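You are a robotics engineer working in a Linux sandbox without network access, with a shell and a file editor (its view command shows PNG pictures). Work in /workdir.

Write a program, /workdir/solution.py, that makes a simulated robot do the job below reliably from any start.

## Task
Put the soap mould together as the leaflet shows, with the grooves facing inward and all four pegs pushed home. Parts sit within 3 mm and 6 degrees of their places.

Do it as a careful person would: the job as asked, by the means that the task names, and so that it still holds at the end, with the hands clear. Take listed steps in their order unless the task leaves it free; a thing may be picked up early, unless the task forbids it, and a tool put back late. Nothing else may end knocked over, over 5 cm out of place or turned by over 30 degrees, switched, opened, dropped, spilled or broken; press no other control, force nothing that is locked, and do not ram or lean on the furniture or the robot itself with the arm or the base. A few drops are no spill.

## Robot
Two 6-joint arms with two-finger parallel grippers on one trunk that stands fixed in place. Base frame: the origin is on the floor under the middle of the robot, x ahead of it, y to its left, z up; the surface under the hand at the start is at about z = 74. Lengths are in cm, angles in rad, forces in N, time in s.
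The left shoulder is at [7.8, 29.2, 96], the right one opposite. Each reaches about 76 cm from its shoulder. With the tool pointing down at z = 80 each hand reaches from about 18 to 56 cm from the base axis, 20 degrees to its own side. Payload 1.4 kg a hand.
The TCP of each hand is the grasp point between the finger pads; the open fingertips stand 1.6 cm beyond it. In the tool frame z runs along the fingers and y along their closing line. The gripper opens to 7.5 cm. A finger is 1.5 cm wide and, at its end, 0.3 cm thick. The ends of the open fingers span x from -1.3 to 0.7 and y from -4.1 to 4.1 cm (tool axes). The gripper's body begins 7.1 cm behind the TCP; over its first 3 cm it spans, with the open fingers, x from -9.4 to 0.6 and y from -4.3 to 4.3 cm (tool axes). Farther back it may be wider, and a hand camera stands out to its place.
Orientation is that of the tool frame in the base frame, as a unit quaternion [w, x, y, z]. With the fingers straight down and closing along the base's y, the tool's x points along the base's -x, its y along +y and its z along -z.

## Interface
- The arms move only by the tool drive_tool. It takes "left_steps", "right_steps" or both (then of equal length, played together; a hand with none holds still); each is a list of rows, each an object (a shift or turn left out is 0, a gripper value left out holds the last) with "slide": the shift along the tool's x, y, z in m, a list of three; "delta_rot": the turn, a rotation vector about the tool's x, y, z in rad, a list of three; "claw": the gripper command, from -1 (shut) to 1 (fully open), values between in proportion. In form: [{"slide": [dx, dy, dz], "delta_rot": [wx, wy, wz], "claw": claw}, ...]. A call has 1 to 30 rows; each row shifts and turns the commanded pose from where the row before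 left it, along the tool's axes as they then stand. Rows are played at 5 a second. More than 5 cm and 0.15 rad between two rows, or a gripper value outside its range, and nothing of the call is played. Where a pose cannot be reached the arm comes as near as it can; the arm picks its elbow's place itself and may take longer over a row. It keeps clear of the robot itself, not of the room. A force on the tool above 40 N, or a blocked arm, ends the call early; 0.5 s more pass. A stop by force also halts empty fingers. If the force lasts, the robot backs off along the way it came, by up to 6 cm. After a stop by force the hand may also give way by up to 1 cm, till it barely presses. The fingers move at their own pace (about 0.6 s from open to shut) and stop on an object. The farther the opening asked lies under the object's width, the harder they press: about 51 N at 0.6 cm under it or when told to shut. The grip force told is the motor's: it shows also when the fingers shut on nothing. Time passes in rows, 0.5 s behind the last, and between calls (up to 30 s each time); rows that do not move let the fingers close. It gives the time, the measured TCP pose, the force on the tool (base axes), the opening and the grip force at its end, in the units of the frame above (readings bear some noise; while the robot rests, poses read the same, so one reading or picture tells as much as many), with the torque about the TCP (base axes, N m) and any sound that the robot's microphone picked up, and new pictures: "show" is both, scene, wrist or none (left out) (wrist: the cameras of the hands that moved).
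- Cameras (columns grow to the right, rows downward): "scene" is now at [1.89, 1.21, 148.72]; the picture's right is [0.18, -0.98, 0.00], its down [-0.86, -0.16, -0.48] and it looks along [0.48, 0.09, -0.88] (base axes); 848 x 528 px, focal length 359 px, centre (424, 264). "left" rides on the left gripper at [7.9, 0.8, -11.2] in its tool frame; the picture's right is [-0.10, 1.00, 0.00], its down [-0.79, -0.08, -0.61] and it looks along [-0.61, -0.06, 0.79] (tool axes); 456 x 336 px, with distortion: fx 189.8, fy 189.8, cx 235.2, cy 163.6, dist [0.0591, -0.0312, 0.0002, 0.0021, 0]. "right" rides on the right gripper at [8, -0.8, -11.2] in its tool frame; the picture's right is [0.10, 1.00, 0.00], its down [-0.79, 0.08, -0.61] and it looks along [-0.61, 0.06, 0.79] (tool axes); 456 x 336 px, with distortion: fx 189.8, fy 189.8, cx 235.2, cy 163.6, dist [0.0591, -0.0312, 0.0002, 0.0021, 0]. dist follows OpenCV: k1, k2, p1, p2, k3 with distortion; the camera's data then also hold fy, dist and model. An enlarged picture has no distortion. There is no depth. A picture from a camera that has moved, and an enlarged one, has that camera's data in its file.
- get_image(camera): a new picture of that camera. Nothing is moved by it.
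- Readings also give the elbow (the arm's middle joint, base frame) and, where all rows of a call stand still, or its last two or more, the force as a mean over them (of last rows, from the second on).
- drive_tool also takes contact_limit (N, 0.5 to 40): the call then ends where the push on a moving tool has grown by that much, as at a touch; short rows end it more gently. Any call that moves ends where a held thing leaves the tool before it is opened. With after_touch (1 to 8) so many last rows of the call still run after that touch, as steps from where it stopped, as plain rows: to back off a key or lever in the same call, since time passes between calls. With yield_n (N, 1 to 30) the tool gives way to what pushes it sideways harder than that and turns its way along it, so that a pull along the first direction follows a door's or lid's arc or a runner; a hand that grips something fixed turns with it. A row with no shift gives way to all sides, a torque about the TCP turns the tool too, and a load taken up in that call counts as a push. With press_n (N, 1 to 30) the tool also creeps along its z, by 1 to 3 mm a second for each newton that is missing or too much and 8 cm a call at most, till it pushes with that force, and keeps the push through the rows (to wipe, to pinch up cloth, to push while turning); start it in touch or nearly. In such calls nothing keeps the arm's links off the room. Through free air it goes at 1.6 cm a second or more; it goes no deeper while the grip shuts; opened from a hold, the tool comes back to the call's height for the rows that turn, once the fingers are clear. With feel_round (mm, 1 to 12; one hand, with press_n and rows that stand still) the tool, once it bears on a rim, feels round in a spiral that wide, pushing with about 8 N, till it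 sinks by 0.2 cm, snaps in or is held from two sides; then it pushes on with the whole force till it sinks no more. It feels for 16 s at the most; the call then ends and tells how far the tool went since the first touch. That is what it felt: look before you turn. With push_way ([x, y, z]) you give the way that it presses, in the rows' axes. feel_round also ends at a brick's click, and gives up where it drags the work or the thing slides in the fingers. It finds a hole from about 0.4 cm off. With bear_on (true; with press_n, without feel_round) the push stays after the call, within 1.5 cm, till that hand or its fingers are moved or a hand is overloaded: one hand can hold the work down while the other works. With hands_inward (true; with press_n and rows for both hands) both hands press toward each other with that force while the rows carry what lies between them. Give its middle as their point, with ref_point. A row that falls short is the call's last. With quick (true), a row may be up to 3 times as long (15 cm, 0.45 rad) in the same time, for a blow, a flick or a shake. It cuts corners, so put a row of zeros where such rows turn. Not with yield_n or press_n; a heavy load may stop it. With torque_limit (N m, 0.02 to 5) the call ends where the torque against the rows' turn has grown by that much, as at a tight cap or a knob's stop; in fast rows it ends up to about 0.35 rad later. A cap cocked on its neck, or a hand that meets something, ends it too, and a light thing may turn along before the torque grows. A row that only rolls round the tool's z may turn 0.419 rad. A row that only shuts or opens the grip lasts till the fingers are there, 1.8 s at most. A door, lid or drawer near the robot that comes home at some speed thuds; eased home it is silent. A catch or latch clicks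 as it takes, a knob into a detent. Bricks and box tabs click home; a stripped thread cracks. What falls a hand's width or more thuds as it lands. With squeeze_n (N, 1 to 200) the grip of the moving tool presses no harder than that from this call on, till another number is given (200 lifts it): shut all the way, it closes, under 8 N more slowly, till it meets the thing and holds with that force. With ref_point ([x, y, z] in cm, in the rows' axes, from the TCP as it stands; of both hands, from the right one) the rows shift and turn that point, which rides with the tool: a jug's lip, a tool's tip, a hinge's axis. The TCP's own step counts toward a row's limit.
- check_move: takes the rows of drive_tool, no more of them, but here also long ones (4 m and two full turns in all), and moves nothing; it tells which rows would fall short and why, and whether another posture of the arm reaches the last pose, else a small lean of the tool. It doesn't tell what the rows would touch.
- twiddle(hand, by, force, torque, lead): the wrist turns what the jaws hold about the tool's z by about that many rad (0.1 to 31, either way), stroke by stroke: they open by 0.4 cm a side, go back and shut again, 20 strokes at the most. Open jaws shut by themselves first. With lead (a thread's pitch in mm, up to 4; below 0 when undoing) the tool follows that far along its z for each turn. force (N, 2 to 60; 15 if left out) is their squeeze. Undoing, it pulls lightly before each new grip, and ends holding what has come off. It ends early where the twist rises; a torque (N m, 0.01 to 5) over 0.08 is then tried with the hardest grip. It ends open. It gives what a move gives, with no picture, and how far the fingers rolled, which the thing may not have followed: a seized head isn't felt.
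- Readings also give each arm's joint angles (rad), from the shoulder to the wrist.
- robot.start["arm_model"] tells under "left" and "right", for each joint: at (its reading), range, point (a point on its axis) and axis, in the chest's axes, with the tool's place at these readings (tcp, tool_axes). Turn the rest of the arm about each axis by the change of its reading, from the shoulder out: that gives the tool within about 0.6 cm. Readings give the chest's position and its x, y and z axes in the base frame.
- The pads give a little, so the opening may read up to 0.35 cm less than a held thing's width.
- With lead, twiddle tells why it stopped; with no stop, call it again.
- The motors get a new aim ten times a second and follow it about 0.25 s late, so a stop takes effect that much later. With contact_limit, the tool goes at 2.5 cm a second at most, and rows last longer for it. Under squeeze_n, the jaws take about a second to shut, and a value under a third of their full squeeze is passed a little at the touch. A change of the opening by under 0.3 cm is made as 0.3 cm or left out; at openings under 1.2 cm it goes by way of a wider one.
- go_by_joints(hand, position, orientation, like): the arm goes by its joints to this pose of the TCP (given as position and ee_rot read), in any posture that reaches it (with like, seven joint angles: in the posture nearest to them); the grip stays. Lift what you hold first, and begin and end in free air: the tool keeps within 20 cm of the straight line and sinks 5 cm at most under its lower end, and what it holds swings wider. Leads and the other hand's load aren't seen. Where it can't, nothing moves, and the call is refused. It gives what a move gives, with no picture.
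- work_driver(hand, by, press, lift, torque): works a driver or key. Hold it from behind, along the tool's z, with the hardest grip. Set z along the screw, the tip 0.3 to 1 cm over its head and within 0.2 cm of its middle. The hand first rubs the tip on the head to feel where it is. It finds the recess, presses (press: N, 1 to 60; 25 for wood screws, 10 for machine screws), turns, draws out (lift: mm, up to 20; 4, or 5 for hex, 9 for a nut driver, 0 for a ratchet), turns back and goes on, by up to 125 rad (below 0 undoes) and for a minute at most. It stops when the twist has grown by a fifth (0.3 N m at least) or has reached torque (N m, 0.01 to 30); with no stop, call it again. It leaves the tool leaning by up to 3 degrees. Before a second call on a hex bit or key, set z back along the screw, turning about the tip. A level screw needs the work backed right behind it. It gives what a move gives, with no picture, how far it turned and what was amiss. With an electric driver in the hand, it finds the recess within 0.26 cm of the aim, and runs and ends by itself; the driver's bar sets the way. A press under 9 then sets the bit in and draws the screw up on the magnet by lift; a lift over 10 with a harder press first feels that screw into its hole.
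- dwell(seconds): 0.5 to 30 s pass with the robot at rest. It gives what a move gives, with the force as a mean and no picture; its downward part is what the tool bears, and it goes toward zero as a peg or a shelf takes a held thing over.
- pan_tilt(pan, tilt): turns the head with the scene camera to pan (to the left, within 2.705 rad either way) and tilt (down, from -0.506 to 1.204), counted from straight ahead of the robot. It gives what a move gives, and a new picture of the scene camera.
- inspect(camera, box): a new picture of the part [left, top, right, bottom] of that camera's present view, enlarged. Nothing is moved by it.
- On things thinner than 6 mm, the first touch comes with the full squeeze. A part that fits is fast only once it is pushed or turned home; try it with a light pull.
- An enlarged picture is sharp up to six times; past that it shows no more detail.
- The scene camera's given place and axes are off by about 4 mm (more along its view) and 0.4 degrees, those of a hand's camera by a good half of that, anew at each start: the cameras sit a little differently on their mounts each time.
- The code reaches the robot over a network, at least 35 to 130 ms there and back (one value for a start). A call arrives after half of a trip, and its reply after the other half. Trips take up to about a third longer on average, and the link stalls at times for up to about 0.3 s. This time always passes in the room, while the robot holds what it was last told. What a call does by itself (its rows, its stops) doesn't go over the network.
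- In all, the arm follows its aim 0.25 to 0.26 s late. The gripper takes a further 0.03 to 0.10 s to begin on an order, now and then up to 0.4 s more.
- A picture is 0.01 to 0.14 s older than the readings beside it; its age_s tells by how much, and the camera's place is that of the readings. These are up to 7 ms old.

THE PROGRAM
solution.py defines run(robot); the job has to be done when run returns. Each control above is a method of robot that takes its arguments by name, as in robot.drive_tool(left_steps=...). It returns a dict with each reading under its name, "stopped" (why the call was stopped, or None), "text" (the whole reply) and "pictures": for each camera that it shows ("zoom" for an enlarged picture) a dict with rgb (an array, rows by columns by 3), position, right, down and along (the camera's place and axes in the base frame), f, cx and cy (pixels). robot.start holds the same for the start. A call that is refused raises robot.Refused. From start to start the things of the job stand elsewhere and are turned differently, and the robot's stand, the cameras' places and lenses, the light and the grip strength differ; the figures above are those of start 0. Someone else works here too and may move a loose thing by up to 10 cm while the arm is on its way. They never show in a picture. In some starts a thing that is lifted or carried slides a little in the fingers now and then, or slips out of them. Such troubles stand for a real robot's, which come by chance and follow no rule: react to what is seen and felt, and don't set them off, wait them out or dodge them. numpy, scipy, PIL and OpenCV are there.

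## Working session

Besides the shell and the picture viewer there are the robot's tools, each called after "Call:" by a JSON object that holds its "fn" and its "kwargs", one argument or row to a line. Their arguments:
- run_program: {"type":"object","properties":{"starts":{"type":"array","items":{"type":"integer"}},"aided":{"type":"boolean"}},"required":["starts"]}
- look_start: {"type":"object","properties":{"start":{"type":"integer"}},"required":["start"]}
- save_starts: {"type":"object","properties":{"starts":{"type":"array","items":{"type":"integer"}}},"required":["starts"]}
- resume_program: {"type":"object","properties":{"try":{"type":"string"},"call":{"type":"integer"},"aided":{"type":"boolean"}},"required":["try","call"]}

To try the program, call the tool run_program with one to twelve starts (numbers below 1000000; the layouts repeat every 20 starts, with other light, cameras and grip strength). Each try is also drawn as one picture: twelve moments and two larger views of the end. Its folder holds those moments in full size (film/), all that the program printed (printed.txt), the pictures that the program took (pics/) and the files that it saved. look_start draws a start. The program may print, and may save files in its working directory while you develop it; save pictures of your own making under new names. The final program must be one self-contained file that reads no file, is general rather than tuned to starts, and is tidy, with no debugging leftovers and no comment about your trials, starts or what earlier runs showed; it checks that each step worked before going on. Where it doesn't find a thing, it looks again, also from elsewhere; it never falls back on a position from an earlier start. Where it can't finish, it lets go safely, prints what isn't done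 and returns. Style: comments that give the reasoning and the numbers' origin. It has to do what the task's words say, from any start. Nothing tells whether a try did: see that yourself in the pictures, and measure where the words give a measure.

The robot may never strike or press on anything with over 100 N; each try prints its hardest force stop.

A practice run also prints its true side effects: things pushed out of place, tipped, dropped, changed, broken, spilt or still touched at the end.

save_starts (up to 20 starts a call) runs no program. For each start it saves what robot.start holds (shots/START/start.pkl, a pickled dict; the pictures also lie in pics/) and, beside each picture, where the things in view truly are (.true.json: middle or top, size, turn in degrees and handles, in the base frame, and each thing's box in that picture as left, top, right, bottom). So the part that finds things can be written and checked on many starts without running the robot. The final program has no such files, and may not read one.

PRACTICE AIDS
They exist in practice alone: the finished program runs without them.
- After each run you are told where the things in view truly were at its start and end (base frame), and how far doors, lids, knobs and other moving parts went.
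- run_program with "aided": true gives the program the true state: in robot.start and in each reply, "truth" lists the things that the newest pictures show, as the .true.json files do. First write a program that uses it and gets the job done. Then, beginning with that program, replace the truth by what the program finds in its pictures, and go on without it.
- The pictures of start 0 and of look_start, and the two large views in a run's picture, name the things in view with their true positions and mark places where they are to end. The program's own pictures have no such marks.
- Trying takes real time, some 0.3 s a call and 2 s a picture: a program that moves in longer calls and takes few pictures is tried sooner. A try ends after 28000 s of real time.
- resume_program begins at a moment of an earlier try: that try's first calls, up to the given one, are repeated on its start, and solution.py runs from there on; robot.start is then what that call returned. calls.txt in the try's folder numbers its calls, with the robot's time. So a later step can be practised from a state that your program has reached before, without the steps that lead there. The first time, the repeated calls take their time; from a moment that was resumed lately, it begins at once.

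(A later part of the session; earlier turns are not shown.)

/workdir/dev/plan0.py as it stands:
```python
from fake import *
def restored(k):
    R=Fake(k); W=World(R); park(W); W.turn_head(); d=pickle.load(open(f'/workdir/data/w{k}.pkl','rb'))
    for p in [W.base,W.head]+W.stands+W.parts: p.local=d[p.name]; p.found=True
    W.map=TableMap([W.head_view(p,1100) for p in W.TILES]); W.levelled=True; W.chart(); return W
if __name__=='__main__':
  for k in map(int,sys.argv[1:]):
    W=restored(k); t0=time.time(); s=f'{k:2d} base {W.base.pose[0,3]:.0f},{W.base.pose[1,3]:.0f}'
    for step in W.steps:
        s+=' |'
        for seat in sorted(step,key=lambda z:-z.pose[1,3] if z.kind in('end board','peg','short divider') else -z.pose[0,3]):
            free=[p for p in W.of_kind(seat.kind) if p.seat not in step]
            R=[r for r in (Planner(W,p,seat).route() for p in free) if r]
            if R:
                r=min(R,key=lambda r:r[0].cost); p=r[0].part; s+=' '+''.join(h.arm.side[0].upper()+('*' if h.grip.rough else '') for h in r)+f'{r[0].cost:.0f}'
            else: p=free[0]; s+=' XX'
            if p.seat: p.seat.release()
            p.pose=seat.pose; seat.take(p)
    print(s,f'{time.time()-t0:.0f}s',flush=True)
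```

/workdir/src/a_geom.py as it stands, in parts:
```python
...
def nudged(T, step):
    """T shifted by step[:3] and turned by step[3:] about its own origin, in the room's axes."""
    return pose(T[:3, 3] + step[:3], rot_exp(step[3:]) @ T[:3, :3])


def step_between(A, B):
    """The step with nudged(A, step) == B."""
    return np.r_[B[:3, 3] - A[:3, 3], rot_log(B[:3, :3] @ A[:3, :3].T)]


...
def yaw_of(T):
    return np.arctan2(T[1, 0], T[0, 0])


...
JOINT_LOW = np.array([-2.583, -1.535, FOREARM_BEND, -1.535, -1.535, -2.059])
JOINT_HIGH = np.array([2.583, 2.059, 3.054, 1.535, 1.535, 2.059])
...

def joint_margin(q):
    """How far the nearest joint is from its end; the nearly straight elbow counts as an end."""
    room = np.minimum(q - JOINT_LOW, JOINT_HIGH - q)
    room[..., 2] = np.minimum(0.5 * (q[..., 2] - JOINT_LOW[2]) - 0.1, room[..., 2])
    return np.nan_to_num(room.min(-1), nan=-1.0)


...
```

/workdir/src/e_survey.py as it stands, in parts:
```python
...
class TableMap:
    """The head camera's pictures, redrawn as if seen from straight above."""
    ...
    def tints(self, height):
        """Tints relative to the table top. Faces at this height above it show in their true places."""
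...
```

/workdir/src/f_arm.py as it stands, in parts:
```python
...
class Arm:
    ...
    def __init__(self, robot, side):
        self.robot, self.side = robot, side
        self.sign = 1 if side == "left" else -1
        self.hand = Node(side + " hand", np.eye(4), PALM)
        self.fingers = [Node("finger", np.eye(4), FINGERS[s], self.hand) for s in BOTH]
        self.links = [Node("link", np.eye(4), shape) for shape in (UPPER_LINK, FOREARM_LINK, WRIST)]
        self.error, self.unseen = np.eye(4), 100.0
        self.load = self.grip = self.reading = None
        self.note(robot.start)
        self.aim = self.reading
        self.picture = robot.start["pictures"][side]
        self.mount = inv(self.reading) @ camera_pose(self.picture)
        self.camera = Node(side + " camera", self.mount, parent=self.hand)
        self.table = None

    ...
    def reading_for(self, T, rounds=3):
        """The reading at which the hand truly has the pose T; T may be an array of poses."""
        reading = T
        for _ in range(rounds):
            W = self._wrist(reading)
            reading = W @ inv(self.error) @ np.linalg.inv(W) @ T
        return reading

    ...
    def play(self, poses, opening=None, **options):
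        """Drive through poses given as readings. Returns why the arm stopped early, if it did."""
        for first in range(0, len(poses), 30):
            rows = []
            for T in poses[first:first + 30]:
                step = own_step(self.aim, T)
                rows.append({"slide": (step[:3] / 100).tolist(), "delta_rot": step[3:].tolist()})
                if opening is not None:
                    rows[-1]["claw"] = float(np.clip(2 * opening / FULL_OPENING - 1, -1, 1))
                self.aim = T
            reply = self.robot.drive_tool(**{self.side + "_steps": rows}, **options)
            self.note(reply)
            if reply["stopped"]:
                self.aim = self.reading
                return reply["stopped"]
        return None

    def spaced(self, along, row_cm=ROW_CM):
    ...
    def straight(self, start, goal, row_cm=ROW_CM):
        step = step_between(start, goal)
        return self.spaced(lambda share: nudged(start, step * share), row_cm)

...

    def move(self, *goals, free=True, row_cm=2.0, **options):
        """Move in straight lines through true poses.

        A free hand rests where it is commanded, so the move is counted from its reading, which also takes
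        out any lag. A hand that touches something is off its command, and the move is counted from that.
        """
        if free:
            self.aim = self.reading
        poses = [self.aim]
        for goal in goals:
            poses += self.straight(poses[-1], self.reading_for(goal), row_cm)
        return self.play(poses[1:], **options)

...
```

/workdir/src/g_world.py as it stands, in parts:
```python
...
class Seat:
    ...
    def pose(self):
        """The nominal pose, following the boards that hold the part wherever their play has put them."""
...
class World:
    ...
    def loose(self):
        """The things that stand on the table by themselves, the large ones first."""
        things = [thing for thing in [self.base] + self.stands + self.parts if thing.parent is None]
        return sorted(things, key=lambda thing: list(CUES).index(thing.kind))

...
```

```bash
cd /workdir && cut -c1-200 runs/010_start0/log.txt | sed -n 1,175p; head -5 runs/010_start0/calls.txt
```

```text
   3    move l 20 rows asked [-15.93 37.16 -2.86 |  1.4  -2.2  77.4] lag [-0.04  0.00  0.03 |  0.1  -0.1   0.1] F [-1, -1, -1] 
   5    move r 16 rows asked [-16.14 -12.47  2.63 | -1.2  -2.3 -77.1] lag [ 0.01  0.03  0.01 | -0.3  -0.0   0.1] F [0, 0, -1] 
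  18 {'base': np.float64(0.784451241556585), 'long rack': np.float64(0.6336500975492019), 'short rack': np.float64(0.6334087511525753), 'side board 1': np.float64(0.5913306263582881), 'side board 2': 
  25    move l 20 rows open 7.5 gap 7.50 asked [29.17 -28.29 -10.18 |  5.0  -6.6 -81.3] lag [-0.06 -0.09 -0.04 |  0.0   0.4  -0.1] F [-2, 0, 0] 
  26    look 1 l un 238 sup 0.60 0.69 hand [-0.17 -0.37 -0.34 |  1.0  -2.5   0.6]
  26 mount [ 0.22 -0.17  0.01 |  0.0   0.0  -0.0] (np.float64(0.4939819148163068), 80) error [-0.64 -0.13  0.41 | -0.8  -2.5  -0.8]
  29    move l 20 rows asked [-29.07 28.38 10.19 | -4.7   6.3  81.4] lag [ 0.02  0.03 -0.36 |  0.0  -0.2  -0.1] F [1, 1, 1] 
  33    move r 29 rows open 7.5 gap 7.50 asked [24.49 54.88 -10.16 | -2.5  -8.5 120.9] lag [ 0.05 -0.04  0.28 |  0.4   0.1  -0.0] F [-2, -2, 0] 
  34    look 2 r un 251 sup 0.61 0.69 hand [ 0.03  0.19 -0.06 |  0.5  -1.4  -1.9]
  34 mount [-0.21 -0.40  0.08 |  0.1  -0.0  -0.0] (np.float64(0.1881244742614842), 80) error [-0.45  0.49  0.08 | -0.9  -1.4   1.8]
  36 HOP end board 1 right at 0, heading 180, pitch 10 -> a free place at (27, -9) 8.00
  39    move r 13 rows open 3.2 gap 3.16 asked [ 9.54 -5.90 -5.12 | -1.0   1.6 -48.4] lag [ 0.04  0.09  0.09 |  0.1  -0.2   0.3] F [1, 0, 0] 
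  40    look 3 r un 29 sup 0.60 0.66 hand [ 0.01 -0.32 -0.15 | -0.4   0.4  -0.0] end board 1 [ 0.01 -0.01  0.00 | -0.0  -0.0  -0.1] 0.59
  41    move r 6 rows asked [ 0.37  0.20 -4.41 | -0.5  -0.1  -0.4] lag [-0.12 -0.07 -0.07 |  0.2   0.3   0.0] F [0, -1, 0] 
  42    look 4 r un 5 sup 0.54 0.66 hand [-0.02 -0.05  0.02 | -0.0  -0.0   0.0] end board 1 [-0.01  0.01  0.00 | -0.0   0.0   0.0] 0.53
  43    move r 2 rows open 0.0 gap 1.77 asked [ 0.12  0.07  0.07 | -0.2  -0.3  -0.0] lag [-0.13  0.02 -0.10 | -0.0   0.3  -0.3] F [-1, -1, 1] 
  45    move r 2 rows asked [ 0.00  0.00  0.80 |  0.0   0.0  -0.0] lag [-0.06 -0.06 -0.18 | -0.0  -0.0   0.0] F [2, 1, -2] 
  54    move r 29 rows asked [-19.05 -2.65  1.20 |  1.6   0.7  93.2] lag [ 0.09 -0.07  0.15 | -0.3  -0.1  -0.2] F [0, 0, -1] 
  55    look 5 r un 53 sup 0.53 0.38 0.38 0.61 hand [-0.44  0.16  0.11 |  1.0   0.1  -0.3] end board 1 [ 0.07  0.07  0.05 |  0.7  -0.2  -0.0] 0.45
  57    move r 2 rows asked [ 0.06 -0.44 -1.66 |  0.2   0.4   0.1] lag [-0.00  0.05  0.07 | -0.2  -0.4  -0.3] F [-1, 0, 0] 
  58    look 6 r un 2 sup 0.53 0.51 0.45 0.64 hand [-0.00 -0.03  0.02 | -0.1  -0.1  -0.0] end board 1 [-0.07  0.00 -0.02 | -0.0   0.1   0.1] 0.53
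  58 hover [-0.01 -0.05  0.04 | -0.3   0.1  -0.1] 0.07
  60    move r 2 rows asked [-0.02  0.00 -0.44 |  0.1   0.3   0.1] lag [ 0.03 -0.06  0.07 |  0.1   0.3   0.3] F [-2, -1, 5] 
  61    look 7 r un 1 sup 0.54 0.50 0.45 0.63 hand [-0.03 -0.01 -0.01 |  0.1  -0.1  -0.0] end board 1 [ 0.01 -0.01  0.02 | -0.1  -0.0  -0.1] 0.53
  61 home [-0.02 -0.03  0.00 |  0.1  -0.2   0.2] None [-1.70 -1.30 4.60]
  63    move r 2 rows open 3.2 gap 3.16 asked [-0.03  0.06 -0.07 | -0.1  -0.3  -0.3] lag [-0.02 -0.06 -0.08 | -0.0   0.4   0.3] F [0, 0, 0] 
  63    move r 4 rows asked [-0.02 -0.34  3.17 |  0.0   0.0  -0.0] lag [ 0.07  0.12 -0.05 |  0.1  -0.1  -0.1] F [0, 0, -1] 
  64 HOP end board 1 left at 0, heading 0, pitch 10 -> end board at (13, 0) 4.00
  69    move r 32 rows asked [-15.42 -45.83 16.43 | -3.2   9.2 -165.2] lag [ 0.15 -0.10 -0.09 | -0.0  -0.2   0.4] F [0, 0, 1] 
  74    move l 37 rows open 3.2 gap 3.18 asked [15.44 -63.82 -14.93 | -1.1  -7.1 -166.3] lag [ 0.14  0.04  0.40 | -0.4  -0.2   0.4] F [-1, 0, 0] 
  75    look 8 l un 201 sup 0.58 0.55 hand [-0.81 -0.45  0.52 | -0.2   0.9   0.1] end board 1 [-0.02 -0.03  0.00 | -0.0  -0.0   0.2] 0.54
  75    move l 1 rows asked [ 0.31  0.85 -1.04 | -0.5   0.5  -0.1] lag [-0.06 -0.04 -0.17 |  0.4   0.0  -0.3] F [1, -4, -1] 
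  76    look 9 l un 2 sup 0.55 0.53 hand [ 0.03  0.02  0.03 |  0.0   0.1   0.0] end board 1 [ 0.00  0.00  0.00 | -0.0   0.0   0.0] 0.53
  77    move l 4 rows asked [ 0.05 -0.33 -2.97 | -0.5  -0.0   0.3] lag [ 0.02 -0.01  0.16 | -0.2   0.2  -0.2] F [0, 0, 0] 
  78    look 10 l un 3 sup 0.47 0.53 hand [ 0.01  0.04  0.00 | -0.2  -0.1  -0.1] end board 1 [-0.00 -0.01  0.00 | -0.0  -0.0   0.0] 0.46
  79    move l 2 rows open 0.0 gap 1.77 asked [-0.02  0.01 -0.16 |  0.2  -0.2   0.2] lag [ 0.01  0.02  0.13 | -0.2   0.2  -0.2] F [0, 1, 0] 
  80    move l 1 rows asked [-0.00  0.00  0.80 |  0.0  -0.0  -0.0] lag [-0.05  0.05 -0.29 |  0.2   0.1   0.1] F [-1, 0, -2] 
  88    move l 28 rows asked [11.62 36.93  3.13 |  0.9  -0.9  92.3] lag [-0.09 -0.13  0.19 | -0.2   0.2  -0.2] F [-1, 0, 0] 
  89    look 11 l un 72 sup 0.53 0.47 0.54 hand [ 0.42  0.80 -0.58 |  0.8  -0.7  -0.1] end board 1 [-0.05 -0.02 -0.01 |  0.1   0.0   0.1] 0.49
  91    move l 3 rows asked [ 0.60 -0.67 -2.17 |  1.0   0.5   0.1] lag [ 0.03  0.09 -0.06 | -0.0  -0.1  -0.0] F [-2, 0, 0] 
  93    look 12 l un 3 sup 0.49 0.46 0.48 hand [-0.00  0.08  0.02 | -0.0   0.2  -0.2] end board 1 [ 0.02  0.03  0.05 | -0.0  -0.0   0.0] 0.41
  93 hover [-0.01 -0.14 -0.03 |  0.0  -0.1   0.2] 0.17
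  94    move l 1 rows asked [-0.02 -0.14  0.02 |  0.0  -0.1  -0.2] lag [-0.00  0.02 -0.01 | -0.1   0.1   0.2] F [-1, 1, 0] 
  95    look 13 l un 0 sup 0.50 0.47 0.47 hand [-0.06 -0.00  0.10 |  0.0  -0.1  -0.0] end board 1 [ 0.04 -0.03  0.03 | -0.1  -0.1  -0.1] 0.41
  95 hover [-0.03 -0.02 -0.07 |  0.1  -0.1   0.2] 0.04
  96    move l 2 rows asked [-0.04 -0.03 -0.58 |  0.1  -0.1  -0.2] lag [ 0.05 -0.04  0.07 | -0.1  -0.0   0.1] F [1, 0, -2] 
  98    look 14 l un 1 sup 0.49 0.46 0.51 hand [ 0.06  0.01 -0.04 | -0.1   0.1   0.0] end board 1 [-0.04  0.01 -0.03 | -0.1   0.2   0.1] 0.44
  98 tried [-0.01  0.04  0.07 | -0.1   0.1   0.2] 0.06 [0.08 0.06] [1.30 0.40 -2.10]
  99    move l 2 rows asked [-0.00  0.05 -0.42 | -0.1   0.1  -0.2] lag [-0.07 -0.03  0.15 |  0.2  -0.3   0.3] F [0, 0, 2] 
 101    look 15 l un 0 sup 0.49 0.49 0.51 hand [-0.06 -0.03  0.02 |  0.1  -0.2  -0.0] end board 1 [ 0.01 -0.01  0.06 |  0.1  -0.2  -0.1] 0.46
 101 home [-0.02  0.03  0.11 | -0.1   0.3   0.2] None [0.40 -0.50 2.40]
 102    move l 2 rows open 3.2 gap 3.16 asked [ 0.07  0.03 -0.15 | -0.2   0.3  -0.3] lag [-0.11 -0.03 -0.01 |  0.2  -0.1   0.3] F [-1, 0, 1] 
 102    move l 4 rows asked [-0.36 -0.02  3.17 |  0.0  -0.0  -0.0] lag [ 0.13  0.02 -0.20 |  0.0  -0.1  -0.0] F [0, 0, -1] 
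 103 HOP end board 2 right at 0, heading 180, pitch 15 -> end board at (-13, 0) 4.04
 105    move l 20 rows asked [-27.67 27.15 15.30 | -4.8   3.9  74.2] lag [ 0.06  0.26  0.07 |  0.2   0.1  -0.1] F [0, -1, 0] 
 109    move r 27 rows open 3.2 gap 3.16 asked [33.26 43.78 -15.08 | -6.9  -8.7  77.7] lag [-0.01 -0.15  0.15 |  0.3   0.4  -0.0] F [-1, 0, 1] 
 110    look 16 r un 196 sup 0.61 0.63 hand [ 0.12 -0.50 -0.16 | -0.2   0.9   0.1] end board 2 [ 0.01 -0.01  0.00 | -0.0  -0.0  -0.0] 0.59
 110    move r 1 rows asked [ 0.14  0.65 -1.27 | -0.5  -1.3   0.0] lag [ 0.04 -0.06 -0.03 |  0.1   0.0   0.1] F [0, 0, 0] 
 111    look 17 r un 2 sup 0.62 0.63 hand [-0.08 -0.20 -0.03 |  0.1   0.0   0.2] end board 2 [-0.00 -0.00  0.00 | -0.0  -0.0   0.0] 0.62
 112    move r 4 rows asked [ 0.40  0.28 -3.15 | -0.1  -0.1   0.1] lag [ 0.03  0.15  0.01 |  0.2   0.1  -0.1] F [0, 1, 1] 
 113    look 18 r un 3 sup 0.59 0.63 hand [-0.01 -0.00  0.04 | -0.0   0.0  -0.0] end board 2 [ 0.01 -0.00  0.00 | -0.0  -0.0   0.0] 0.58
 114    move r 2 rows open 0.0 gap 1.77 asked [-0.03 -0.15 -0.01 | -0.2  -0.1   0.1] lag [ 0.00  0.05 -0.17 | -0.2  -0.2  -0.4] F [2, 1, 1] 
 116    move r 2 rows asked [ 0.00  0.00  0.80 |  0.0   0.0  -0.0] lag [-0.07 -0.02 -0.17 | -0.0   0.2   0.1] F [0, 1, -2] 
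 121    move r 18 rows asked [-4.61 14.42  3.15 | -0.2  -0.1  -0.2] lag [-0.07  0.11  0.34 |  0.2   0.1   0.2] F [0, 0, 0] 
 122    look 19 r un 17 sup 0.55 0.42 0.70 hand [ 0.35  0.41  0.13 |  0.4   0.2  -0.3] end board 2 [ 0.07  0.01  0.23 | -0.1   0.1   0.1] 0.48
 123    move r 2 rows asked [ 0.32 -0.57 -1.86 |  0.4  -0.5  -0.5] lag [ 0.01  0.02 -0.08 | -0.4   0.1  -0.1] F [-4, -3, -1] 
 125    look 20 r un 2 sup 0.51 0.35 0.68 hand [-0.01 -0.05 -0.02 | -0.1  -0.0   0.0] end board 2 [-0.03 -0.01 -0.02 | -0.0   0.0  -0.1] 0.40
 125 hover [-0.04 -0.07 -0.07 | -0.3   0.1  -0.3] 0.10
 126    move r 1 rows asked [ 0.03  0.04  0.07 |  0.3  -0.1   0.3] lag [ 0.03 -0.07 -0.18 | -0.1   0.0  -0.3] F [-2, -2, -2] 
 127    look 21 r un 0 sup 0.52 0.41 0.68 hand [ 0.02 -0.03  0.03 |  0.4   0.2  -0.1] end board 2 [ 0.04  0.02  0.08 | -0.2   0.0  -0.1] 0.42
 127 hover [ 0.04 -0.13 -0.13 | -0.6   0.2  -0.4] 0.18
 128    move r 1 rows asked [-0.06  0.07  0.13 |  0.6  -0.2   0.4] lag [ 0.06 -0.01  0.00 | -0.2  -0.1   0.1] F [2, 2, -1] 
 129    look 22 r un 0 sup 0.53 0.48 0.68 hand [-0.03 -0.01  0.03 | -0.1  -0.2   0.1] end board 2 [-0.05 -0.03 -0.09 |  0.2   0.1   0.1] 0.46
 129 hover [ 0.08 -0.05 -0.10 |  0.0  -0.2   0.2] 0.08
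 130    move r 1 rows asked [-0.06  0.05  0.11 | -0.0   0.2  -0.2] lag [ 0.03 -0.09 -0.03 |  0.0  -0.2   0.2] F [1, 1, -2] 
 132    look 23 r un 0 sup 0.52 0.37 0.67 hand [-0.01 -0.01 -0.00 | -0.0  -0.1   0.0] end board 2 [ 0.02  0.01 -0.01 | -0.1  -0.0  -0.1] 0.40
 132 hover [ 0.08 -0.08 -0.03 | -0.1  -0.3   0.1] 0.10
 133    move r 1 rows asked [-0.06  0.08  0.03 |  0.1   0.3  -0.1] lag [-0.05  0.01  0.01 |  0.0  -0.2   0.3] F [1, 1, -2] 
 134    look 24 r un 0 sup 0.51 0.44 0.68 hand [-0.05 -0.01  0.02 |  0.0  -0.1   0.0] end board 2 [-0.01 -0.01  0.01 |  0.2   0.1  -0.0] 0.44
 134 hover [ 0.01 -0.00  0.02 |  0.2  -0.1   0.2] 0.03
 135    move r 3 rows asked [-0.00  0.02 -0.66 | -0.2   0.1  -0.2] lag [-0.02  0.10  0.18 |  0.0   0.2  -0.0] F [-1, -1, -1] 
 136    look 25 r un 1 sup 0.52 0.41 0.67 hand [-0.07 -0.06 -0.00 | -0.0  -0.0   0.1] end board 2 [-0.02 -0.00  0.02 |  0.0  -0.1  -0.2] 0.42
 136 tried [ 0.02  0.03  0.23 |  0.1   0.1  -0.3] 0.06 [0.24 0.22] [-1.10 -1.00 -1.00]
 138    move r 2 rows asked [ 0.02 -0.12  0.48 |  0.2  -0.4   0.3] lag [-0.03  0.07 -0.04 |  0.2   0.0  -0.3] F [1, 1, -3] 
 138    move r 1 rows asked [-0.02  0.03 -0.02 | -0.4   0.3   0.3] lag [ 0.10  0.06  0.16 |  0.2  -0.2  -0.0] F [-3, -3, 0] 
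 140    look 26 r un 1 sup 0.52 0.44 0.68 hand [-0.01  0.01 -0.04 | -0.1   0.1   0.1] end board 2 [ 0.01 -0.00 -0.01 | -0.1   0.1   0.1] 0.46
 140 hover [ 0.12  0.09  0.19 |  0.1   0.0   0.0] 0.12
 140    move r 1 rows asked [-0.12 -0.08 -0.19 | -0.1  -0.0  -0.0] lag [-0.08 -0.11 -0.14 | -0.1   0.4   0.1] F [1, 1, -1] 
 142    look 27 r un 1 sup 0.52 0.47 0.67 hand [ 0.02 -0.02  0.08 |  0.1   0.1  -0.0] end board 2 [-0.03  0.01  0.01 |  0.0  -0.2  -0.0] 0.45
 142 hover [-0.15 -0.13 -0.22 | -0.1   0.3   0.0] 0.15
 143    move r 1 rows asked [ 0.12  0.12  0.21 |  0.1  -0.3  -0.0] lag [ 0.12  0.11  0.22 |  0.1   0.1  -0.0] F [-3, -3, -1] 
 144    look 28 r un 1 sup 0.52 0.35 0.68 hand [-0.02 -0.01 -0.06 | -0.1  -0.1   0.0] end board 2 [ 0.01  0.00 -0.03 | -0.1   0.1   0.1] 0.42
 144 hover [ 0.14  0.11  0.24 |  0.1   0.0   0.1] 0.14
 145    move r 1 rows asked [-0.14 -0.10 -0.24 | -0.1  -0.0  -0.0] lag [-0.18 -0.06 -0.18 | -0.2   0.0   0.2] F [2, 0, -1] 
 146    look 29 r un 1 sup 0.52 0.41 0.67 hand [ 0.01 -0.04  0.03 |  0.1   0.0   0.1] end board 2 [ 0.02 -0.02 -0.03 |  0.1   0.1  -0.1] 0.42
 146 hover [-0.18 -0.13 -0.24 | -0.2   0.1   0.1] 0.18
 147    move r 1 rows asked [ 0.16  0.13  0.24 |  0.2  -0.1  -0.1] lag [ 0.12  0.12  0.12 |  0.2  -0.1   0.0] F [-2, -3, -2] 
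 148    look 30 r un 1 sup 0.52 0.38 0.68 hand [-0.02  0.02 -0.03 |  0.0  -0.0  -0.0] end board 2 [ 0.02 -0.00  0.05 | -0.1  -0.1   0.1] 0.43
 148 hover [ 0.17  0.15  0.21 |  0.1  -0.2   0.1] 0.17
 150    move r 4 rows asked [-0.15 -0.15 -0.86 | -0.1   0.2  -0.1] lag [-0.03 -0.05  0.07 | -0.0  -0.2   0.1] F [0, -1, -1] 
 151    look 31 r un 1 sup 0.51 0.31 0.65 hand [ 0.02  0.04  0.01 | -0.0  -0.0  -0.0] end board 2 [-0.00 -0.01  0.00 |  0.1   0.1  -0.0] 0.37
 151 tried [-0.04 -0.02  0.06 |  0.1  -0.2   0.1] 0.04 [0.03 0.08] [0.10 -0.80 -0.90]
 152    move r 2 rows asked [ 0.05  0.03 -0.40 | -0.1   0.2  -0.1] lag [ 0.03 -0.06  0.14 | -0.0  -0.1  -0.3] F [1, 1, 1] 
 154    look 32 r un 0 sup 0.51 0.43 0.66 hand [ 0.02  0.01 -0.00 | -0.1   0.0  -0.0] end board 2 [-0.04  0.02 -0.01 | -0.3  -0.0  -0.1] 0.42
 154 home [-0.02 -0.03  0.04 | -0.2  -0.1  -0.3] None [0.70 1.10 1.30]
 155    move r 2 rows open 3.2 gap 3.15 asked [-0.03  0.06 -0.14 |  0.0   0.1   0.3] lag [ 0.03  0.01  0.09 | -0.1  -0.1  -0.3] F [-1, 0, 0] 
 155    move r 4 rows asked [-0.53 -0.02  3.13 | -0.0  -0.0   0.0] lag [-0.00  0.01 -0.33 | -0.0   0.2   0.1] F [1, -1, 0] 
 156 HOP side board 1 left at 0, heading 0, pitch 20 -> side board at (0, -8) 4.23
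 160    move r 33 rows asked [-28.90 -58.61 15.48 |  7.7   9.8 -77.8] lag [-0.21 -0.04 -0.13 |  0.1  -0.3  -0.1] F [1, 1, 0] 
 163    move l 22 rows open 2.8 gap 2.75 asked [34.78 -18.04 -16.24 | 10.0 -12.5 -77.9] lag [-0.04 -0.26  0.37 | -0.2  -0.0  -0.2] F [-1, 0, 0] 
 164    look 33 l un 141 sup 0.57 0.53 hand [ 0.15  0.22 -0.09 |  0.2   0.1   0.3] side board 1 [-0.00  0.00 -0.00 | -0.0   0.0  -0.0] 0.56
 164    move l 1 rows asked [ 0.21  0.04 -1.41 |  0.3  -0.1   0.6] lag [ 0.06 -0.05 -0.01 | -0.2  -0.4  -0.1] F [1, 1, 1] 
 165    look 34 l un 2 sup 0.56 0.53 hand [-0.01  0.00  0.01 |  0.0   0.1  -0.0] side board 1 [-0.00 -0.00  0.00 | -0.0   0.0   0.0] 0.56
 166    move l 4 rows asked [ 0.60  0.03 -3.06 |  0.2   0.3   0.1] lag [-0.10  0.05 -0.04 | -0.1   0.4  -0.2] F [-1, 1, 1] 
 167    look 35 l un 3 sup 0.52 0.53 hand [-0.01  0.02  0.04 | -0.0   0.1  -0.1] side board 1 [ 0.01  0.00  0.00 | -0.0   0.0   0.0] 0.53
 169    move l 2 rows open 0.0 gap 1.36 asked [ 0.10 -0.05  0.04 |  0.1  -0.4   0.2] lag [-0.11  0.03 -0.02 | -0.2   0.4   0.2] F [0, 0, 1] 
 170    move l 2 rows asked [ 0.00 -0.00  0.80 | -0.0   0.0   0.0] lag [-0.04 -0.06 -0.26 |  0.2   0.1  -0.1] F [1, 0, -1] 
 177    move l 27 rows asked [ 5.66 -21.11  3.76 | -2.7   1.0 -86.0] lag [ 0.05  0.13  0.29 |  0.2  -0.1   0.3] F [-1, 0, -1] 
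 179    look 36 l un 53 sup 0.47 0.35 0.57 hand [-0.46 -0.14  0.32 | -0.1   0.6   0.0] side board 1 [-0.01 -0.04 -0.02 | -0.4  -0.1  -0.0] 0.49
 181    move l 4 rows asked [-0.15  0.43 -2.62 | -1.0   0.6  -0.4] lag [ 0.02 -0.01 -0.00 |  0.2  -0.3   0.1] F [0, 0, -1] 
 182    look 37 l un 3 sup 0.46 0.38 0.51 hand [-0.07 -0.02  0.03 |  0.0   0.0   0.1] side board 1 [ 0.02 -0.03  0.01 | -0.3   0.1   0.0] 0.42
 182 hover [-0.06 -0.05  0.01 | -0.6  -0.1   0.0] 0.06
 185    move l 3 rows asked [-0.66  0.03  0.00 | -0.1   0.6  -0.0] lag [ 0.37 -0.15 -0.05 | -0.1  -0.5  -0.3] F [-2, 1, -1] 
 186    look 38 l un 0 sup 0.46 0.40 0.51 hand [ 0.05  0.05 -0.08 | -0.2   0.1  -0.1] side board 1 [ 0.03 -0.03 -0.01 | -0.2  -0.1   0.0] 0.42
 186 tried [-0.07 -0.49  0.01 | -0.9  -0.1  -0.1] 0.07 [0.46 0.52] [-2.50 0.60 -0.70]
 188    move l 2 rows asked [ 0.29  0.12  0.05 |  0.2  -0.1   0.3] lag [ 0.02 -0.10 -0.03 | -0.1   0.2  -0.4] F [-3, 1, -1] 
 190    move l 1 rows asked [-0.09  0.06 -0.02 | -0.2   0.8   0.1] lag [ 0.10 -0.02  0.03 |  0.1  -0.2  -0.2] F [-2, 0, 0] 
 191    look 39 l un 1 sup 0.46 0.29 0.50 hand [-0.04 -0.07  0.07 |  0.2  -0.1   0.1] side board 1 [-0.04 -0.01  0.01 | -0.2  -0.0   0.1] 0.41
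 191 hover [-0.13 -0.04 -0.02 | -0.2  -0.0  -0.3] 0.13
 193    move l 1 rows asked [-0.03  0.13  0.02 | -0.0   0.2   0.3] lag [ 0.03  0.01 -0.06 | -0.1  -0.2   0.1] F [-2, 0, 0] 
 194    look 40 l un 0 sup 0.46 0.37 0.51 hand [-0.04  0.02 -0.01 | -0.0   0.1   0.0] side board 1 [ 0.04  0.01  0.01 | -0.1  -0.1  -0.1] 0.42
 194 hover [ 0.01 -0.05 -0.02 | -0.3   0.0   0.1] 0.03
 196    move l 3 rows asked [-0.67 -0.04  0.03 | -0.0   0.3  -0.0] lag [ 0.43 -0.01  0.00 | -0.1  -0.9  -0.3] F [3, -1, 3] 
 198    look 41 l un 0 sup 0.46 0.40 0.51 hand [ 0.10  0.04 -0.01 | -0.1  -0.0  -0.1] side board 1 [ 0.01 -0.02  0.00 | -0.0  -0.2   0.1] 0.43
 198 tried [ 0.06 -0.58 -0.00 | -1.0  -0.0  -0.0] 0.06 [0.57 0.59] [3.30 -1.20 2.70]
 200    move l 2 rows asked [ 0.24  0.05 -0.03 |  0.1   0.6   0.3] lag [-0.13  0.02 -0.01 | -0.1   0.7  -0.1] F [-4, 1, 1] 
 201    move l 1 rows asked [ 0.04 -0.12  0.06 | -0.1  -0.3  -0.2] lag [-0.09  0.01 -0.02 |  0.1   0.1   0.0] F [0, -1, 3] 
 202    look 42 l un 1 sup 0.46 0.39 0.50 hand [ 0.04 -0.02 -0.02 |  0.1  -0.1  -0.1] side board 1 [-0.01  0.01 -0.00 | -0.1   0.0  -0.0] 0.42
 202 hover [ 0.05  0.15 -0.02 |  0.1  -0.0   0.0] 0.05
 204    move l 2 rows asked [-0.51 -0.07  0.02 | -0.0  -0.1  -0.0] lag [ 0.38 -0.01  0.00 |  0.0  -0.9  -0.2] F [4, 0, 2] 
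 206    look 43 l un 1 sup 0.47 0.42 0.51 hand [ 0.08  0.03 -0.01 | -0.1   0.0  -0.1] side board 1 [ 0.00  0.01 -0.00 |  0.0  -0.0   0.1] 0.44
 206 tried [ 0.06 -0.48 -0.00 | -0.9  -0.1  -0.0] 0.06 [0.47 0.49] [3.50 -0.50 2.20]
 207    move l 2 rows asked [ 0.13  0.08 -0.02 | -0.0   1.0   0.2] lag [ 0.16 -0.01  0.03 |  0.0  -0.5  -0.1] F [0, 0, -1] 
 208    move l 1 rows asked [-0.05 -0.12  0.00 | -0.1   0.4  -0.1] lag [ 0.07  0.02 -0.02 |  0.1   0.1   0.0] F [-2, 0, -1] 
 210    look 44 l un 1 sup 0.46 0.38 0.50 hand [-0.08 -0.04  0.04 |  0.1  -0.0   0.1] side board 1 [-0.00  0.01  0.00 |  0.0   0.0   0.0] 0.42
 210 hover [-0.08 -0.01 -0.02 |  0.1  -0.0  -0.1] 0.08
 211    move l 1 rows asked [-0.02  0.08  0.02 | -0.0  -0.1   0.1] lag [ 0.02 -0.00  0.04 | -0.1   0.1   0.1] F [4, 0, 1] 
 212    look 45 l un 0 sup 0.46 0.37 0.50 hand [-0.01 -0.01  0.06 |  0.1   0.0  -0.0] side board 1 [-0.05 -0.01 -0.01 |  0.0  -0.1  -0.2] 0.41
 212 hover [-0.08 -0.00 -0.02 |  0.2  -0.0  -0.1] 0.08
 214    move l 1 rows asked [-0.02  0.09  0.02 | -0.0  -0.2   0.1] lag [-0.00 -0.10 -0.05 |  0.0   0.2  -0.1] F [2, -2, 2] 
 215    look 46 l un 0 sup 0.46 0.38 0.50 hand [-0.03  0.00 -0.02 | -0.1  -0.0   0.1] side board 1 [ 0.03 -0.01 -0.02 |  0.1  -0.0   0.0] 0.42
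 215 hover [-0.09 -0.00 -0.03 |  0.1  -0.0  -0.1] 0.09
 216    move l 1 rows asked [-0.02  0.09  0.03 |  0.0  -0.1   0.1] lag [-0.01  0.07 -0.05 | -0.1  -0.7   0.0] F [1, -1, -1] 
 218    look 47 l un 0 sup 0.47 0.42 0.51 hand [-0.02 -0.02  0.01 |  0.0   0.0   0.1] side board 1 [ 0.01 -0.00  0.03 | -0.1  -0.1   0.1] 0.42
 218 hover [ 0.04 -0.02 -0.01 | -0.7   0.0   0.1] 0.04
 220    move l 3 rows asked [-0.61 -0.08  0.02 |  0.0   0.7  -0.0] lag [ 0.11  0.02  0.02 | -0.1  -0.0  -0.1] F [4, 0, 0] 
 221    look 48 l un 1 sup 0.47 0.41 0.51 hand [ 0.09  0.05 -0.03 | -0.1  -0.1  -0.2] side board 1 [ 0.04 -0.00 -0.04 | -0.1  -0.2  -0.0] 0.43
 221 tried [ 0.13 -0.17 -0.02 | -0.2  -0.0   0.1] 0.13 [0.18 0.15] [3.80 -0.50 -0.20]
 227    move l 11 rows asked [-3.48 -0.28  0.02 |  0.0   0.1  -0.1] lag [ 0.09  0.04 -0.06 | -0.0  -0.2  -0.1] F [3, 0, 1] 
 228    look 49 l un 3 sup 0.36 0.28 0.48 hand [ 0.08  0.08 -0.06 | -0.0   0.2  -0.2] side board 1 [-0.02 -0.01  0.04 | -0.1   0.1   0.2] 0.43
 228 home [ 0.07 -0.13  0.01 | -0.2  -0.1   0.2] None [2.70 -0.30 0.60]
 230    move l 2 rows open 2.8 gap 2.75 asked [-0.09 -0.04  0.06 |  0.0   0.2   0.1] lag [-0.05  0.06 -0.09 |  0.1   0.0   0.0] F [2, 0, 0] 
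 231    move l 4 rows asked [ 0.01  0.68  3.08 | -0.0   0.0   0.0] lag [-0.11 -0.02  0.08 |  0.1   0.3   0.1] F [1, -1, 0] 
 231 HOP side board 2 left at -2, heading 0, pitch -5 -> side board at (0, 8) 6.86
 234    move l 20 rows open 2.8 gap 2.75 asked [-1.43 23.84 -0.25 | 22.5  18.6  84.3] lag [-0.04 -0.05  0.11 | -0.2  -0.2  -0.3] F [0, 1, 0] 
 235    look 50 l un 58 sup 0.56 0.50 hand [ 0.03  0.15  0.13 |  0.9  -0.7   0.3] side board 2 [ 0.00 -0.00 -0.00 | -0.0   0.0  -0.1] 0.59
 236    move l 6 rows asked [-0.09 -0.10 -4.16 |  1.2   0.9   0.4] lag [-0.02 -0.01 -0.07 | -0.1   0.3   0.2] F [-1, 0, 1] 
 237    look 51 l un 5 sup 0.52 0.49 hand [ 0.01  0.19  0.01 |  0.1   0.0  -0.4] side board 2 [ 0.01 -0.00  0.00 | -0.0   0.0   0.0] 0.56
 238    move l 2 rows open 0.0 gap 1.36 asked [ 0.02  0.01  0.07 |  0.1  -0.3  -0.2] lag [-0.02  0.04 -0.06 | -0.4   0.1   0.2] F [-1, 0, 0] 
 240    move l 2 rows asked [ 0.00 -0.00  0.80 |  0.0  -0.0  -0.0] lag [ 0.12  0.00 -0.39 |  0.1  -0.2  -0.0] F [-1, 0, -2] 
 242    move l 29 rows asked [-18.79 -24.60  3.37 |  5.0  -2.1  92.1] lag [18.85 24.47  4.69 | -4.8   2.2 -92.2] F [2, 1, -1] 
 243    look 52 l un 9 sup 0.51 0.50 0.52 hand [-0.12  0.01  0.14 | -0.0   0.0  -0.0] side board 2 [ 0.01 -0.03 -0.01 |  0.1  -0.2  -0.3] 0.56
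 259    move l 40 rows asked [-18.68 -24.42 -7.01 |  4.9  -2.2  92.7] lag [ 0.43  1.44  0.47 |  4.6  -2.3  -3.6] F [0, 13, 30] 
 261    look 53 l un 62 sup 0.06 0.01 0.10 hand [-0.07  0.82 -0.04 |  0.2   2.2  -3.6] side board 2 [ 0.03 -0.03 -0.05 |  0.4  -0.2  -0.0] 0.17
1 4.6 s drive_tool
2 8.3 s drive_tool
3 9.4 s pan_tilt
4 9.5 s inspect
5 9.5 s inspect
```

```bash
cd /workdir && python - <<'EOF'
import re
def sub(path, a, b):
    s=open(path).read(); assert s.count(a)==1, (path, a, s.count(a)); open(path,'w').write(s.replace(a,b))
sub('src/a_geom.py','''def joint_margin(q):
    """How far the nearest joint is from its end; the nearly straight elbow counts as an end."""
    room = np.minimum(q - JOINT_LOW, JOINT_HIGH - q)
    room[..., 2] = np.minimum(0.5 * (q[..., 2] - JOINT_LOW[2]) - 0.1, room[..., 2])''','''def joint_margin(q, least_bend=0.2):
    """How far the nearest joint is from its end; the nearly straight elbow counts as an end."""
    room = np.minimum(q - JOINT_LOW, JOINT_HIGH - q)
    room[..., 2] = np.minimum(0.5 * (q[..., 2] - JOINT_LOW[2] - least_bend), room[..., 2])''')
sub('src/f_arm.py','''        self.aim = self.reading
        self.picture =''','''        self.aim, self.trim = self.reading, np.zeros(6)
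        self.picture =''')
sub('src/f_arm.py','''            if reply["stopped"]:
                self.aim = self.reading
                return reply["stopped"]
        return None
''','''            stopped = reply["stopped"] or next((line for line in reply if "out of reach" in line), None)
            if stopped:
                # The robot then commands the pose at which it stands.
                self.aim, self.trim = self.reading, np.zeros(6)
                return stopped
        return None
''')
s=open('src/f_arm.py').read()
s=s[:s.index('    def move(self')]+'''    def command_for(self, T):
        return nudged(self.reading_for(T), self.trim)

    def move(self, *goals, row_cm=1.0, **options):
        """Move in straight lines through true poses."""
        poses = [self.aim]
        for goal in goals:
            poses += self.straight(poses[-1], self.command_for(goal), row_cm)
        return self.play(poses[1:], **options)

    def learn_sag(self):
        """Call with the hand free. Each move ends some 0.5 mm off at random, so only a part of the lag is lasting."""
        self.trim += 0.35 * (step_between(self.reading, self.aim) - self.trim)

    def set_opening(self, opening):
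        return self.play([self.aim] * 2, opening)
'''
open('src/f_arm.py','w').write(s)
EOF
cd dev && (python plan0.py 0 1 2 3 4 5 6 7 8 9 > /tmp/p0.txt 2>&1 & python plan0.py 10 11 12 13 14 15 16 17 18 19 > /tmp/p1.txt 2>&1; wait; cat /tmp/p0.txt /tmp/p1.txt)
```

```text
 0 base 41,16 | RL8 R4 | L4 L7 | RL8 RL8 R5 R4 | L4 L4 | RL8 R8 R5 R4 | L6 XX 6s
 1 base 37,7 | RL8 RL8 | L4 L10 | R5 R6 R4 R4 | L4 L4 | R5 R4 R4 R4 | L4 L4 4s
 2 base 40,4 | RL8 R*R15 | L6 L6 | R5 R6 R4 R4 | L4 L4 | R6 R4 R4 R4 | L6 L8 5s
 3 base 45,16 | L4 RL8 | L7 L4 | L8 RL8 R4 R5 | L4 L4 | RL9 RL9 R7 R5 | L5 XX 5s
 4 base 34,15 | RL8 R5 | L4 L5 | RL8 L8 R4 R4 | L4 L4 | L8 R8 R5 R4 | L4 R8 5s
 5 base 40,15 | LL8 R4 | L4 L8 | RL8 R7 R5 R6 | L4 L4 | RL8 R6 R5 R4 | L4 L6 5s
 6 base 48,6 | RL8 R4 | XX L8 | RL8 RL9 R4 R5 | L5 L4 | RL9 RL9 RR9 R5 | L5 XX 6s
 7 base 39,8 | RL8 R4 | L7 L5 | R8 R5 R4 R4 | L4 L4 | R6 R4 R4 R4 | L4 L7 5s
 8 base 43,9 | RL8 R4 | L6 L8 | R6 RL8 R4 R4 | L4 L4 | RL8 R6 R5 R4 | L4 RL20 6s
 9 base 43,15 | RL8 R5 | L5 L6 | RL8 RL8 R5 R5 | L4 L4 | L4 L6 R6 R5 | L5 XX 6s
10 base 41,11 | RL8 R4 | L4 L7 | R6 RL9 R5 R5 | L4 L4 | RL8 R6 R5 R4 | L5 XX 6s
11 base 48,25 | LL8 L*L17 | XX L4 | RL8 L7 R5 R7 | L4 L4 | L8 RL12 RL12 RL12 | XX XX 7s
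12 base 46,7 | RL8 RR8 | L8 L4 | RL11 RRL15 R6 XX | L4 L4 | RL8 RL8 R5 R4 | L4 L13 7s
13 base 40,22 | LL9 R5 | L4 L4 | RL8 L6 R4 R6 | L4 L4 | L6 L7 RL9 R6 | L7 XX 6s
14 base 43,21 | RL8 R*L15 | L5 L4 | RL8 RL8 R4 R6 | L4 L4 | L4 L6 RL8 R8 | XX XX 7s
15 base 37,24 | L4 L4 | L4 L4 | RL8 L7 R4 R6 | L4 L4 | L4 L5 RL8 RL8 | L5 L5 4s
16 base 42,24 | LL8 L4 | L4 L4 | L5 L5 R4 R7 | L4 L4 | L4 L4 L4 L5 | L5 L6 4s
17 base 46,12 | RL8 R4 | L8 L6 | R7 RL9 R5 R5 | L4 L4 | RL9 R7 R5 R5 | L5 XX 6s
18 base 43,4 | RL8 R*R17 | LR10 L4 | R6 R8 R4 R4 | L4 L4 | RL8 R5 R4 R4 | L5 XX 7s
19 base 47,26 | LL8 L4 | L11 L5 | L6 RL8 R7 R4 | L4 L4 | L4 L5 L6 L8 | L6 XX 6s
```

```bash
cd /workdir/dev && cat > lay.py <<'EOF'
from plan0 import *
ims=[]
for k in range(20):
    W=restored(k)
    print(k,' '.join(f"{t.name.replace(' board','').replace(' ','')}({t.pose[0,3]:.0f},{t.pose[1,3]:.0f},{(yaw_of(t.pose)/DEG+90)%180-90:.0f})" for t in W.loose()))
    if k in (0,3,6,11,12,14):
        t=W.map.tints(1.3)+W.table; g=t[...,0]-t[...,1]/2+t[...,2]/3; r=g+t[...,1]; b=(r+g)/2-t[...,2]
        im=np.clip(np.exp(np.dstack([r,g,b]))-12,0,255).astype(np.uint8).copy()
        for s in ARM_ROOT.values():
            for rad in (50,64): cv2.circle(im,tuple(((s[:2]-TableMap.LOW)*4)[::-1].astype(int)),rad*4,(255,0,0),1)
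        im=im[::-1,::-1].copy(); cv2.putText(im,str(k),(5,25),0,1,(255,255,0),2); ims.append(im)
cv2.imwrite('/tmp/lay.png',np.vstack([np.hstack(ims[i:i+2]) for i in (0,2,4)])[...,::-1])
EOF
python lay.py
```

```text
0 base(41,16,-87) longrack(52,48,-7) shortrack(39,-27,17) side1(46,41,-0) side2(48,38,-2) end1(46,-7,-3) end2(46,-12,3) batten1(48,65,-32) batten2(68,7,84) pegblock(59,-26,-26)
1 base(37,7,87) longrack(34,39,-6) shortrack(37,-35,7) side1(40,30,-2) side2(39,27,1) end1(43,-14,-7) end2(39,-22,0) batten1(53,51,3) batten2(52,7,-89) pegblock(53,-34,13)
2 base(40,4,77) longrack(50,47,-0) shortrack(40,-24,4) side1(45,26,1) side2(43,33,13) end1(44,-44,32) end2(62,-29,84) batten1(50,64,-23) batten2(59,4,-86) pegblock(54,-24,-12)
3 base(45,16,85) longrack(43,49,-1) shortrack(39,-27,21) side1(47,42,1) side2(44,37,1) end1(38,-5,-0) end2(40,-13,5) batten1(45,64,-38) batten2(62,18,87) pegblock(58,-17,2)
4 base(34,15,81) longrack(35,47,-0) shortrack(35,-25,3) side1(39,39,-0) side2(40,36,-0) end1(36,-9,-12) end2(55,-24,-80) batten1(57,13,74) batten2(44,63,19) pegblock(49,-24,-5)
5 base(40,15,-85) longrack(38,51,-9) shortrack(36,-26,21) side1(39,41,3) side2(44,36,-1) end1(38,-6,2) end2(35,-11,-1) batten1(45,64,-16) batten2(59,12,-86) pegblock(60,-17,-26)
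6 base(48,6,86) longrack(50,40,6) shortrack(42,-36,-20) side1(50,32,-0) side2(49,27,-3) end1(57,-15,-5) end2(52,-20,-2) batten1(51,54,29) batten2(65,8,-85) pegblock(58,-37,-6)
7 base(39,8,-89) longrack(41,42,1) shortrack(36,-33,-10) side1(65,29,6) side2(39,58,4) end1(32,-14,-12) end2(39,-21,2) batten1(40,51,4) batten2(58,-1,-82) pegblock(53,-35,14)
8 base(43,9,88) longrack(53,45,-3) shortrack(42,-30,5) side1(45,38,-0) side2(46,32,4) end1(43,-12,-0) end2(47,-16,-1) batten1(49,53,-5) batten2(63,9,79) pegblock(58,-31,-21)
9 base(43,15,-88) longrack(48,51,-14) shortrack(35,-19,3) side1(45,41,0) side2(43,36,6) end1(45,-6,0) end2(58,-10,-5) batten1(50,67,0) batten2(60,17,83) pegblock(61,-22,-4)
10 base(41,11,88) longrack(50,48,2) shortrack(43,-29,1) side1(45,40,-0) side2(43,34,1) end1(55,-11,3) end2(42,-17,0) batten1(56,62,7) batten2(60,13,88) pegblock(63,-22,18)
11 base(48,25,88) longrack(45,60,-1) shortrack(43,-16,-13) side1(50,53,1) side2(51,47,5) end1(46,2,-8) end2(70,17,85) batten1(49,74,-23) batten2(65,13,-86) pegblock(59,-11,-12)
12 base(46,7,-87) longrack(46,38,6) shortrack(43,-36,-33) side1(52,31,-0) side2(49,27,-1) end1(51,-21,-0) end2(57,-17,4) batten1(65,8,-77) batten2(50,58,38) pegblock(67,-29,-15)
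13 base(40,22,87) longrack(43,56,-1) shortrack(38,-21,-2) side1(45,48,-5) side2(48,42,3) end1(38,-7,-7) end2(53,0,9) batten1(54,68,-7) batten2(62,20,-85) pegblock(56,-12,-31)
14 base(43,21,79) longrack(46,55,9) shortrack(36,-17,13) side1(47,48,-0) side2(46,43,0) end1(40,-4,-2) end2(62,-10,-77) batten1(50,70,-23) batten2(64,25,81) pegblock(54,-21,14)
15 base(37,24,89) longrack(42,55,-7) shortrack(31,-21,-19) side1(43,47,-3) side2(44,43,0) end1(40,2,-16) end2(45,-6,8) batten1(48,70,-2) batten2(57,16,-83) pegblock(52,-18,30)
16 base(42,24,90) longrack(48,59,-9) shortrack(31,-12,3) side1(41,50,-5) side2(39,46,-1) end1(39,4,-2) end2(38,-0,-5) batten1(58,27,86) batten2(49,72,9) pegblock(50,-13,11)
17 base(46,12,90) longrack(51,45,18) shortrack(40,-27,-0) side1(46,36,-0) side2(51,32,3) end1(40,-17,-1) end2(43,-43,15) batten1(62,4,86) batten2(47,63,-38) pegblock(66,-24,15)
18 base(43,4,69) longrack(41,36,8) shortrack(38,-35,-14) side1(47,55,7) side2(42,28,-1) end1(39,-20,8) end2(74,-34,54) batten1(49,48,7) batten2(63,-1,-86) pegblock(57,-35,24)
19 base(47,26,-89) longrack(46,59,-5) shortrack(40,-16,-9) side1(44,46,-3) side2(55,52,-1) end1(43,-2,-0) end2(40,4,-7) batten1(51,68,-6) batten2(63,17,88) pegblock(55,-15,3)
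```

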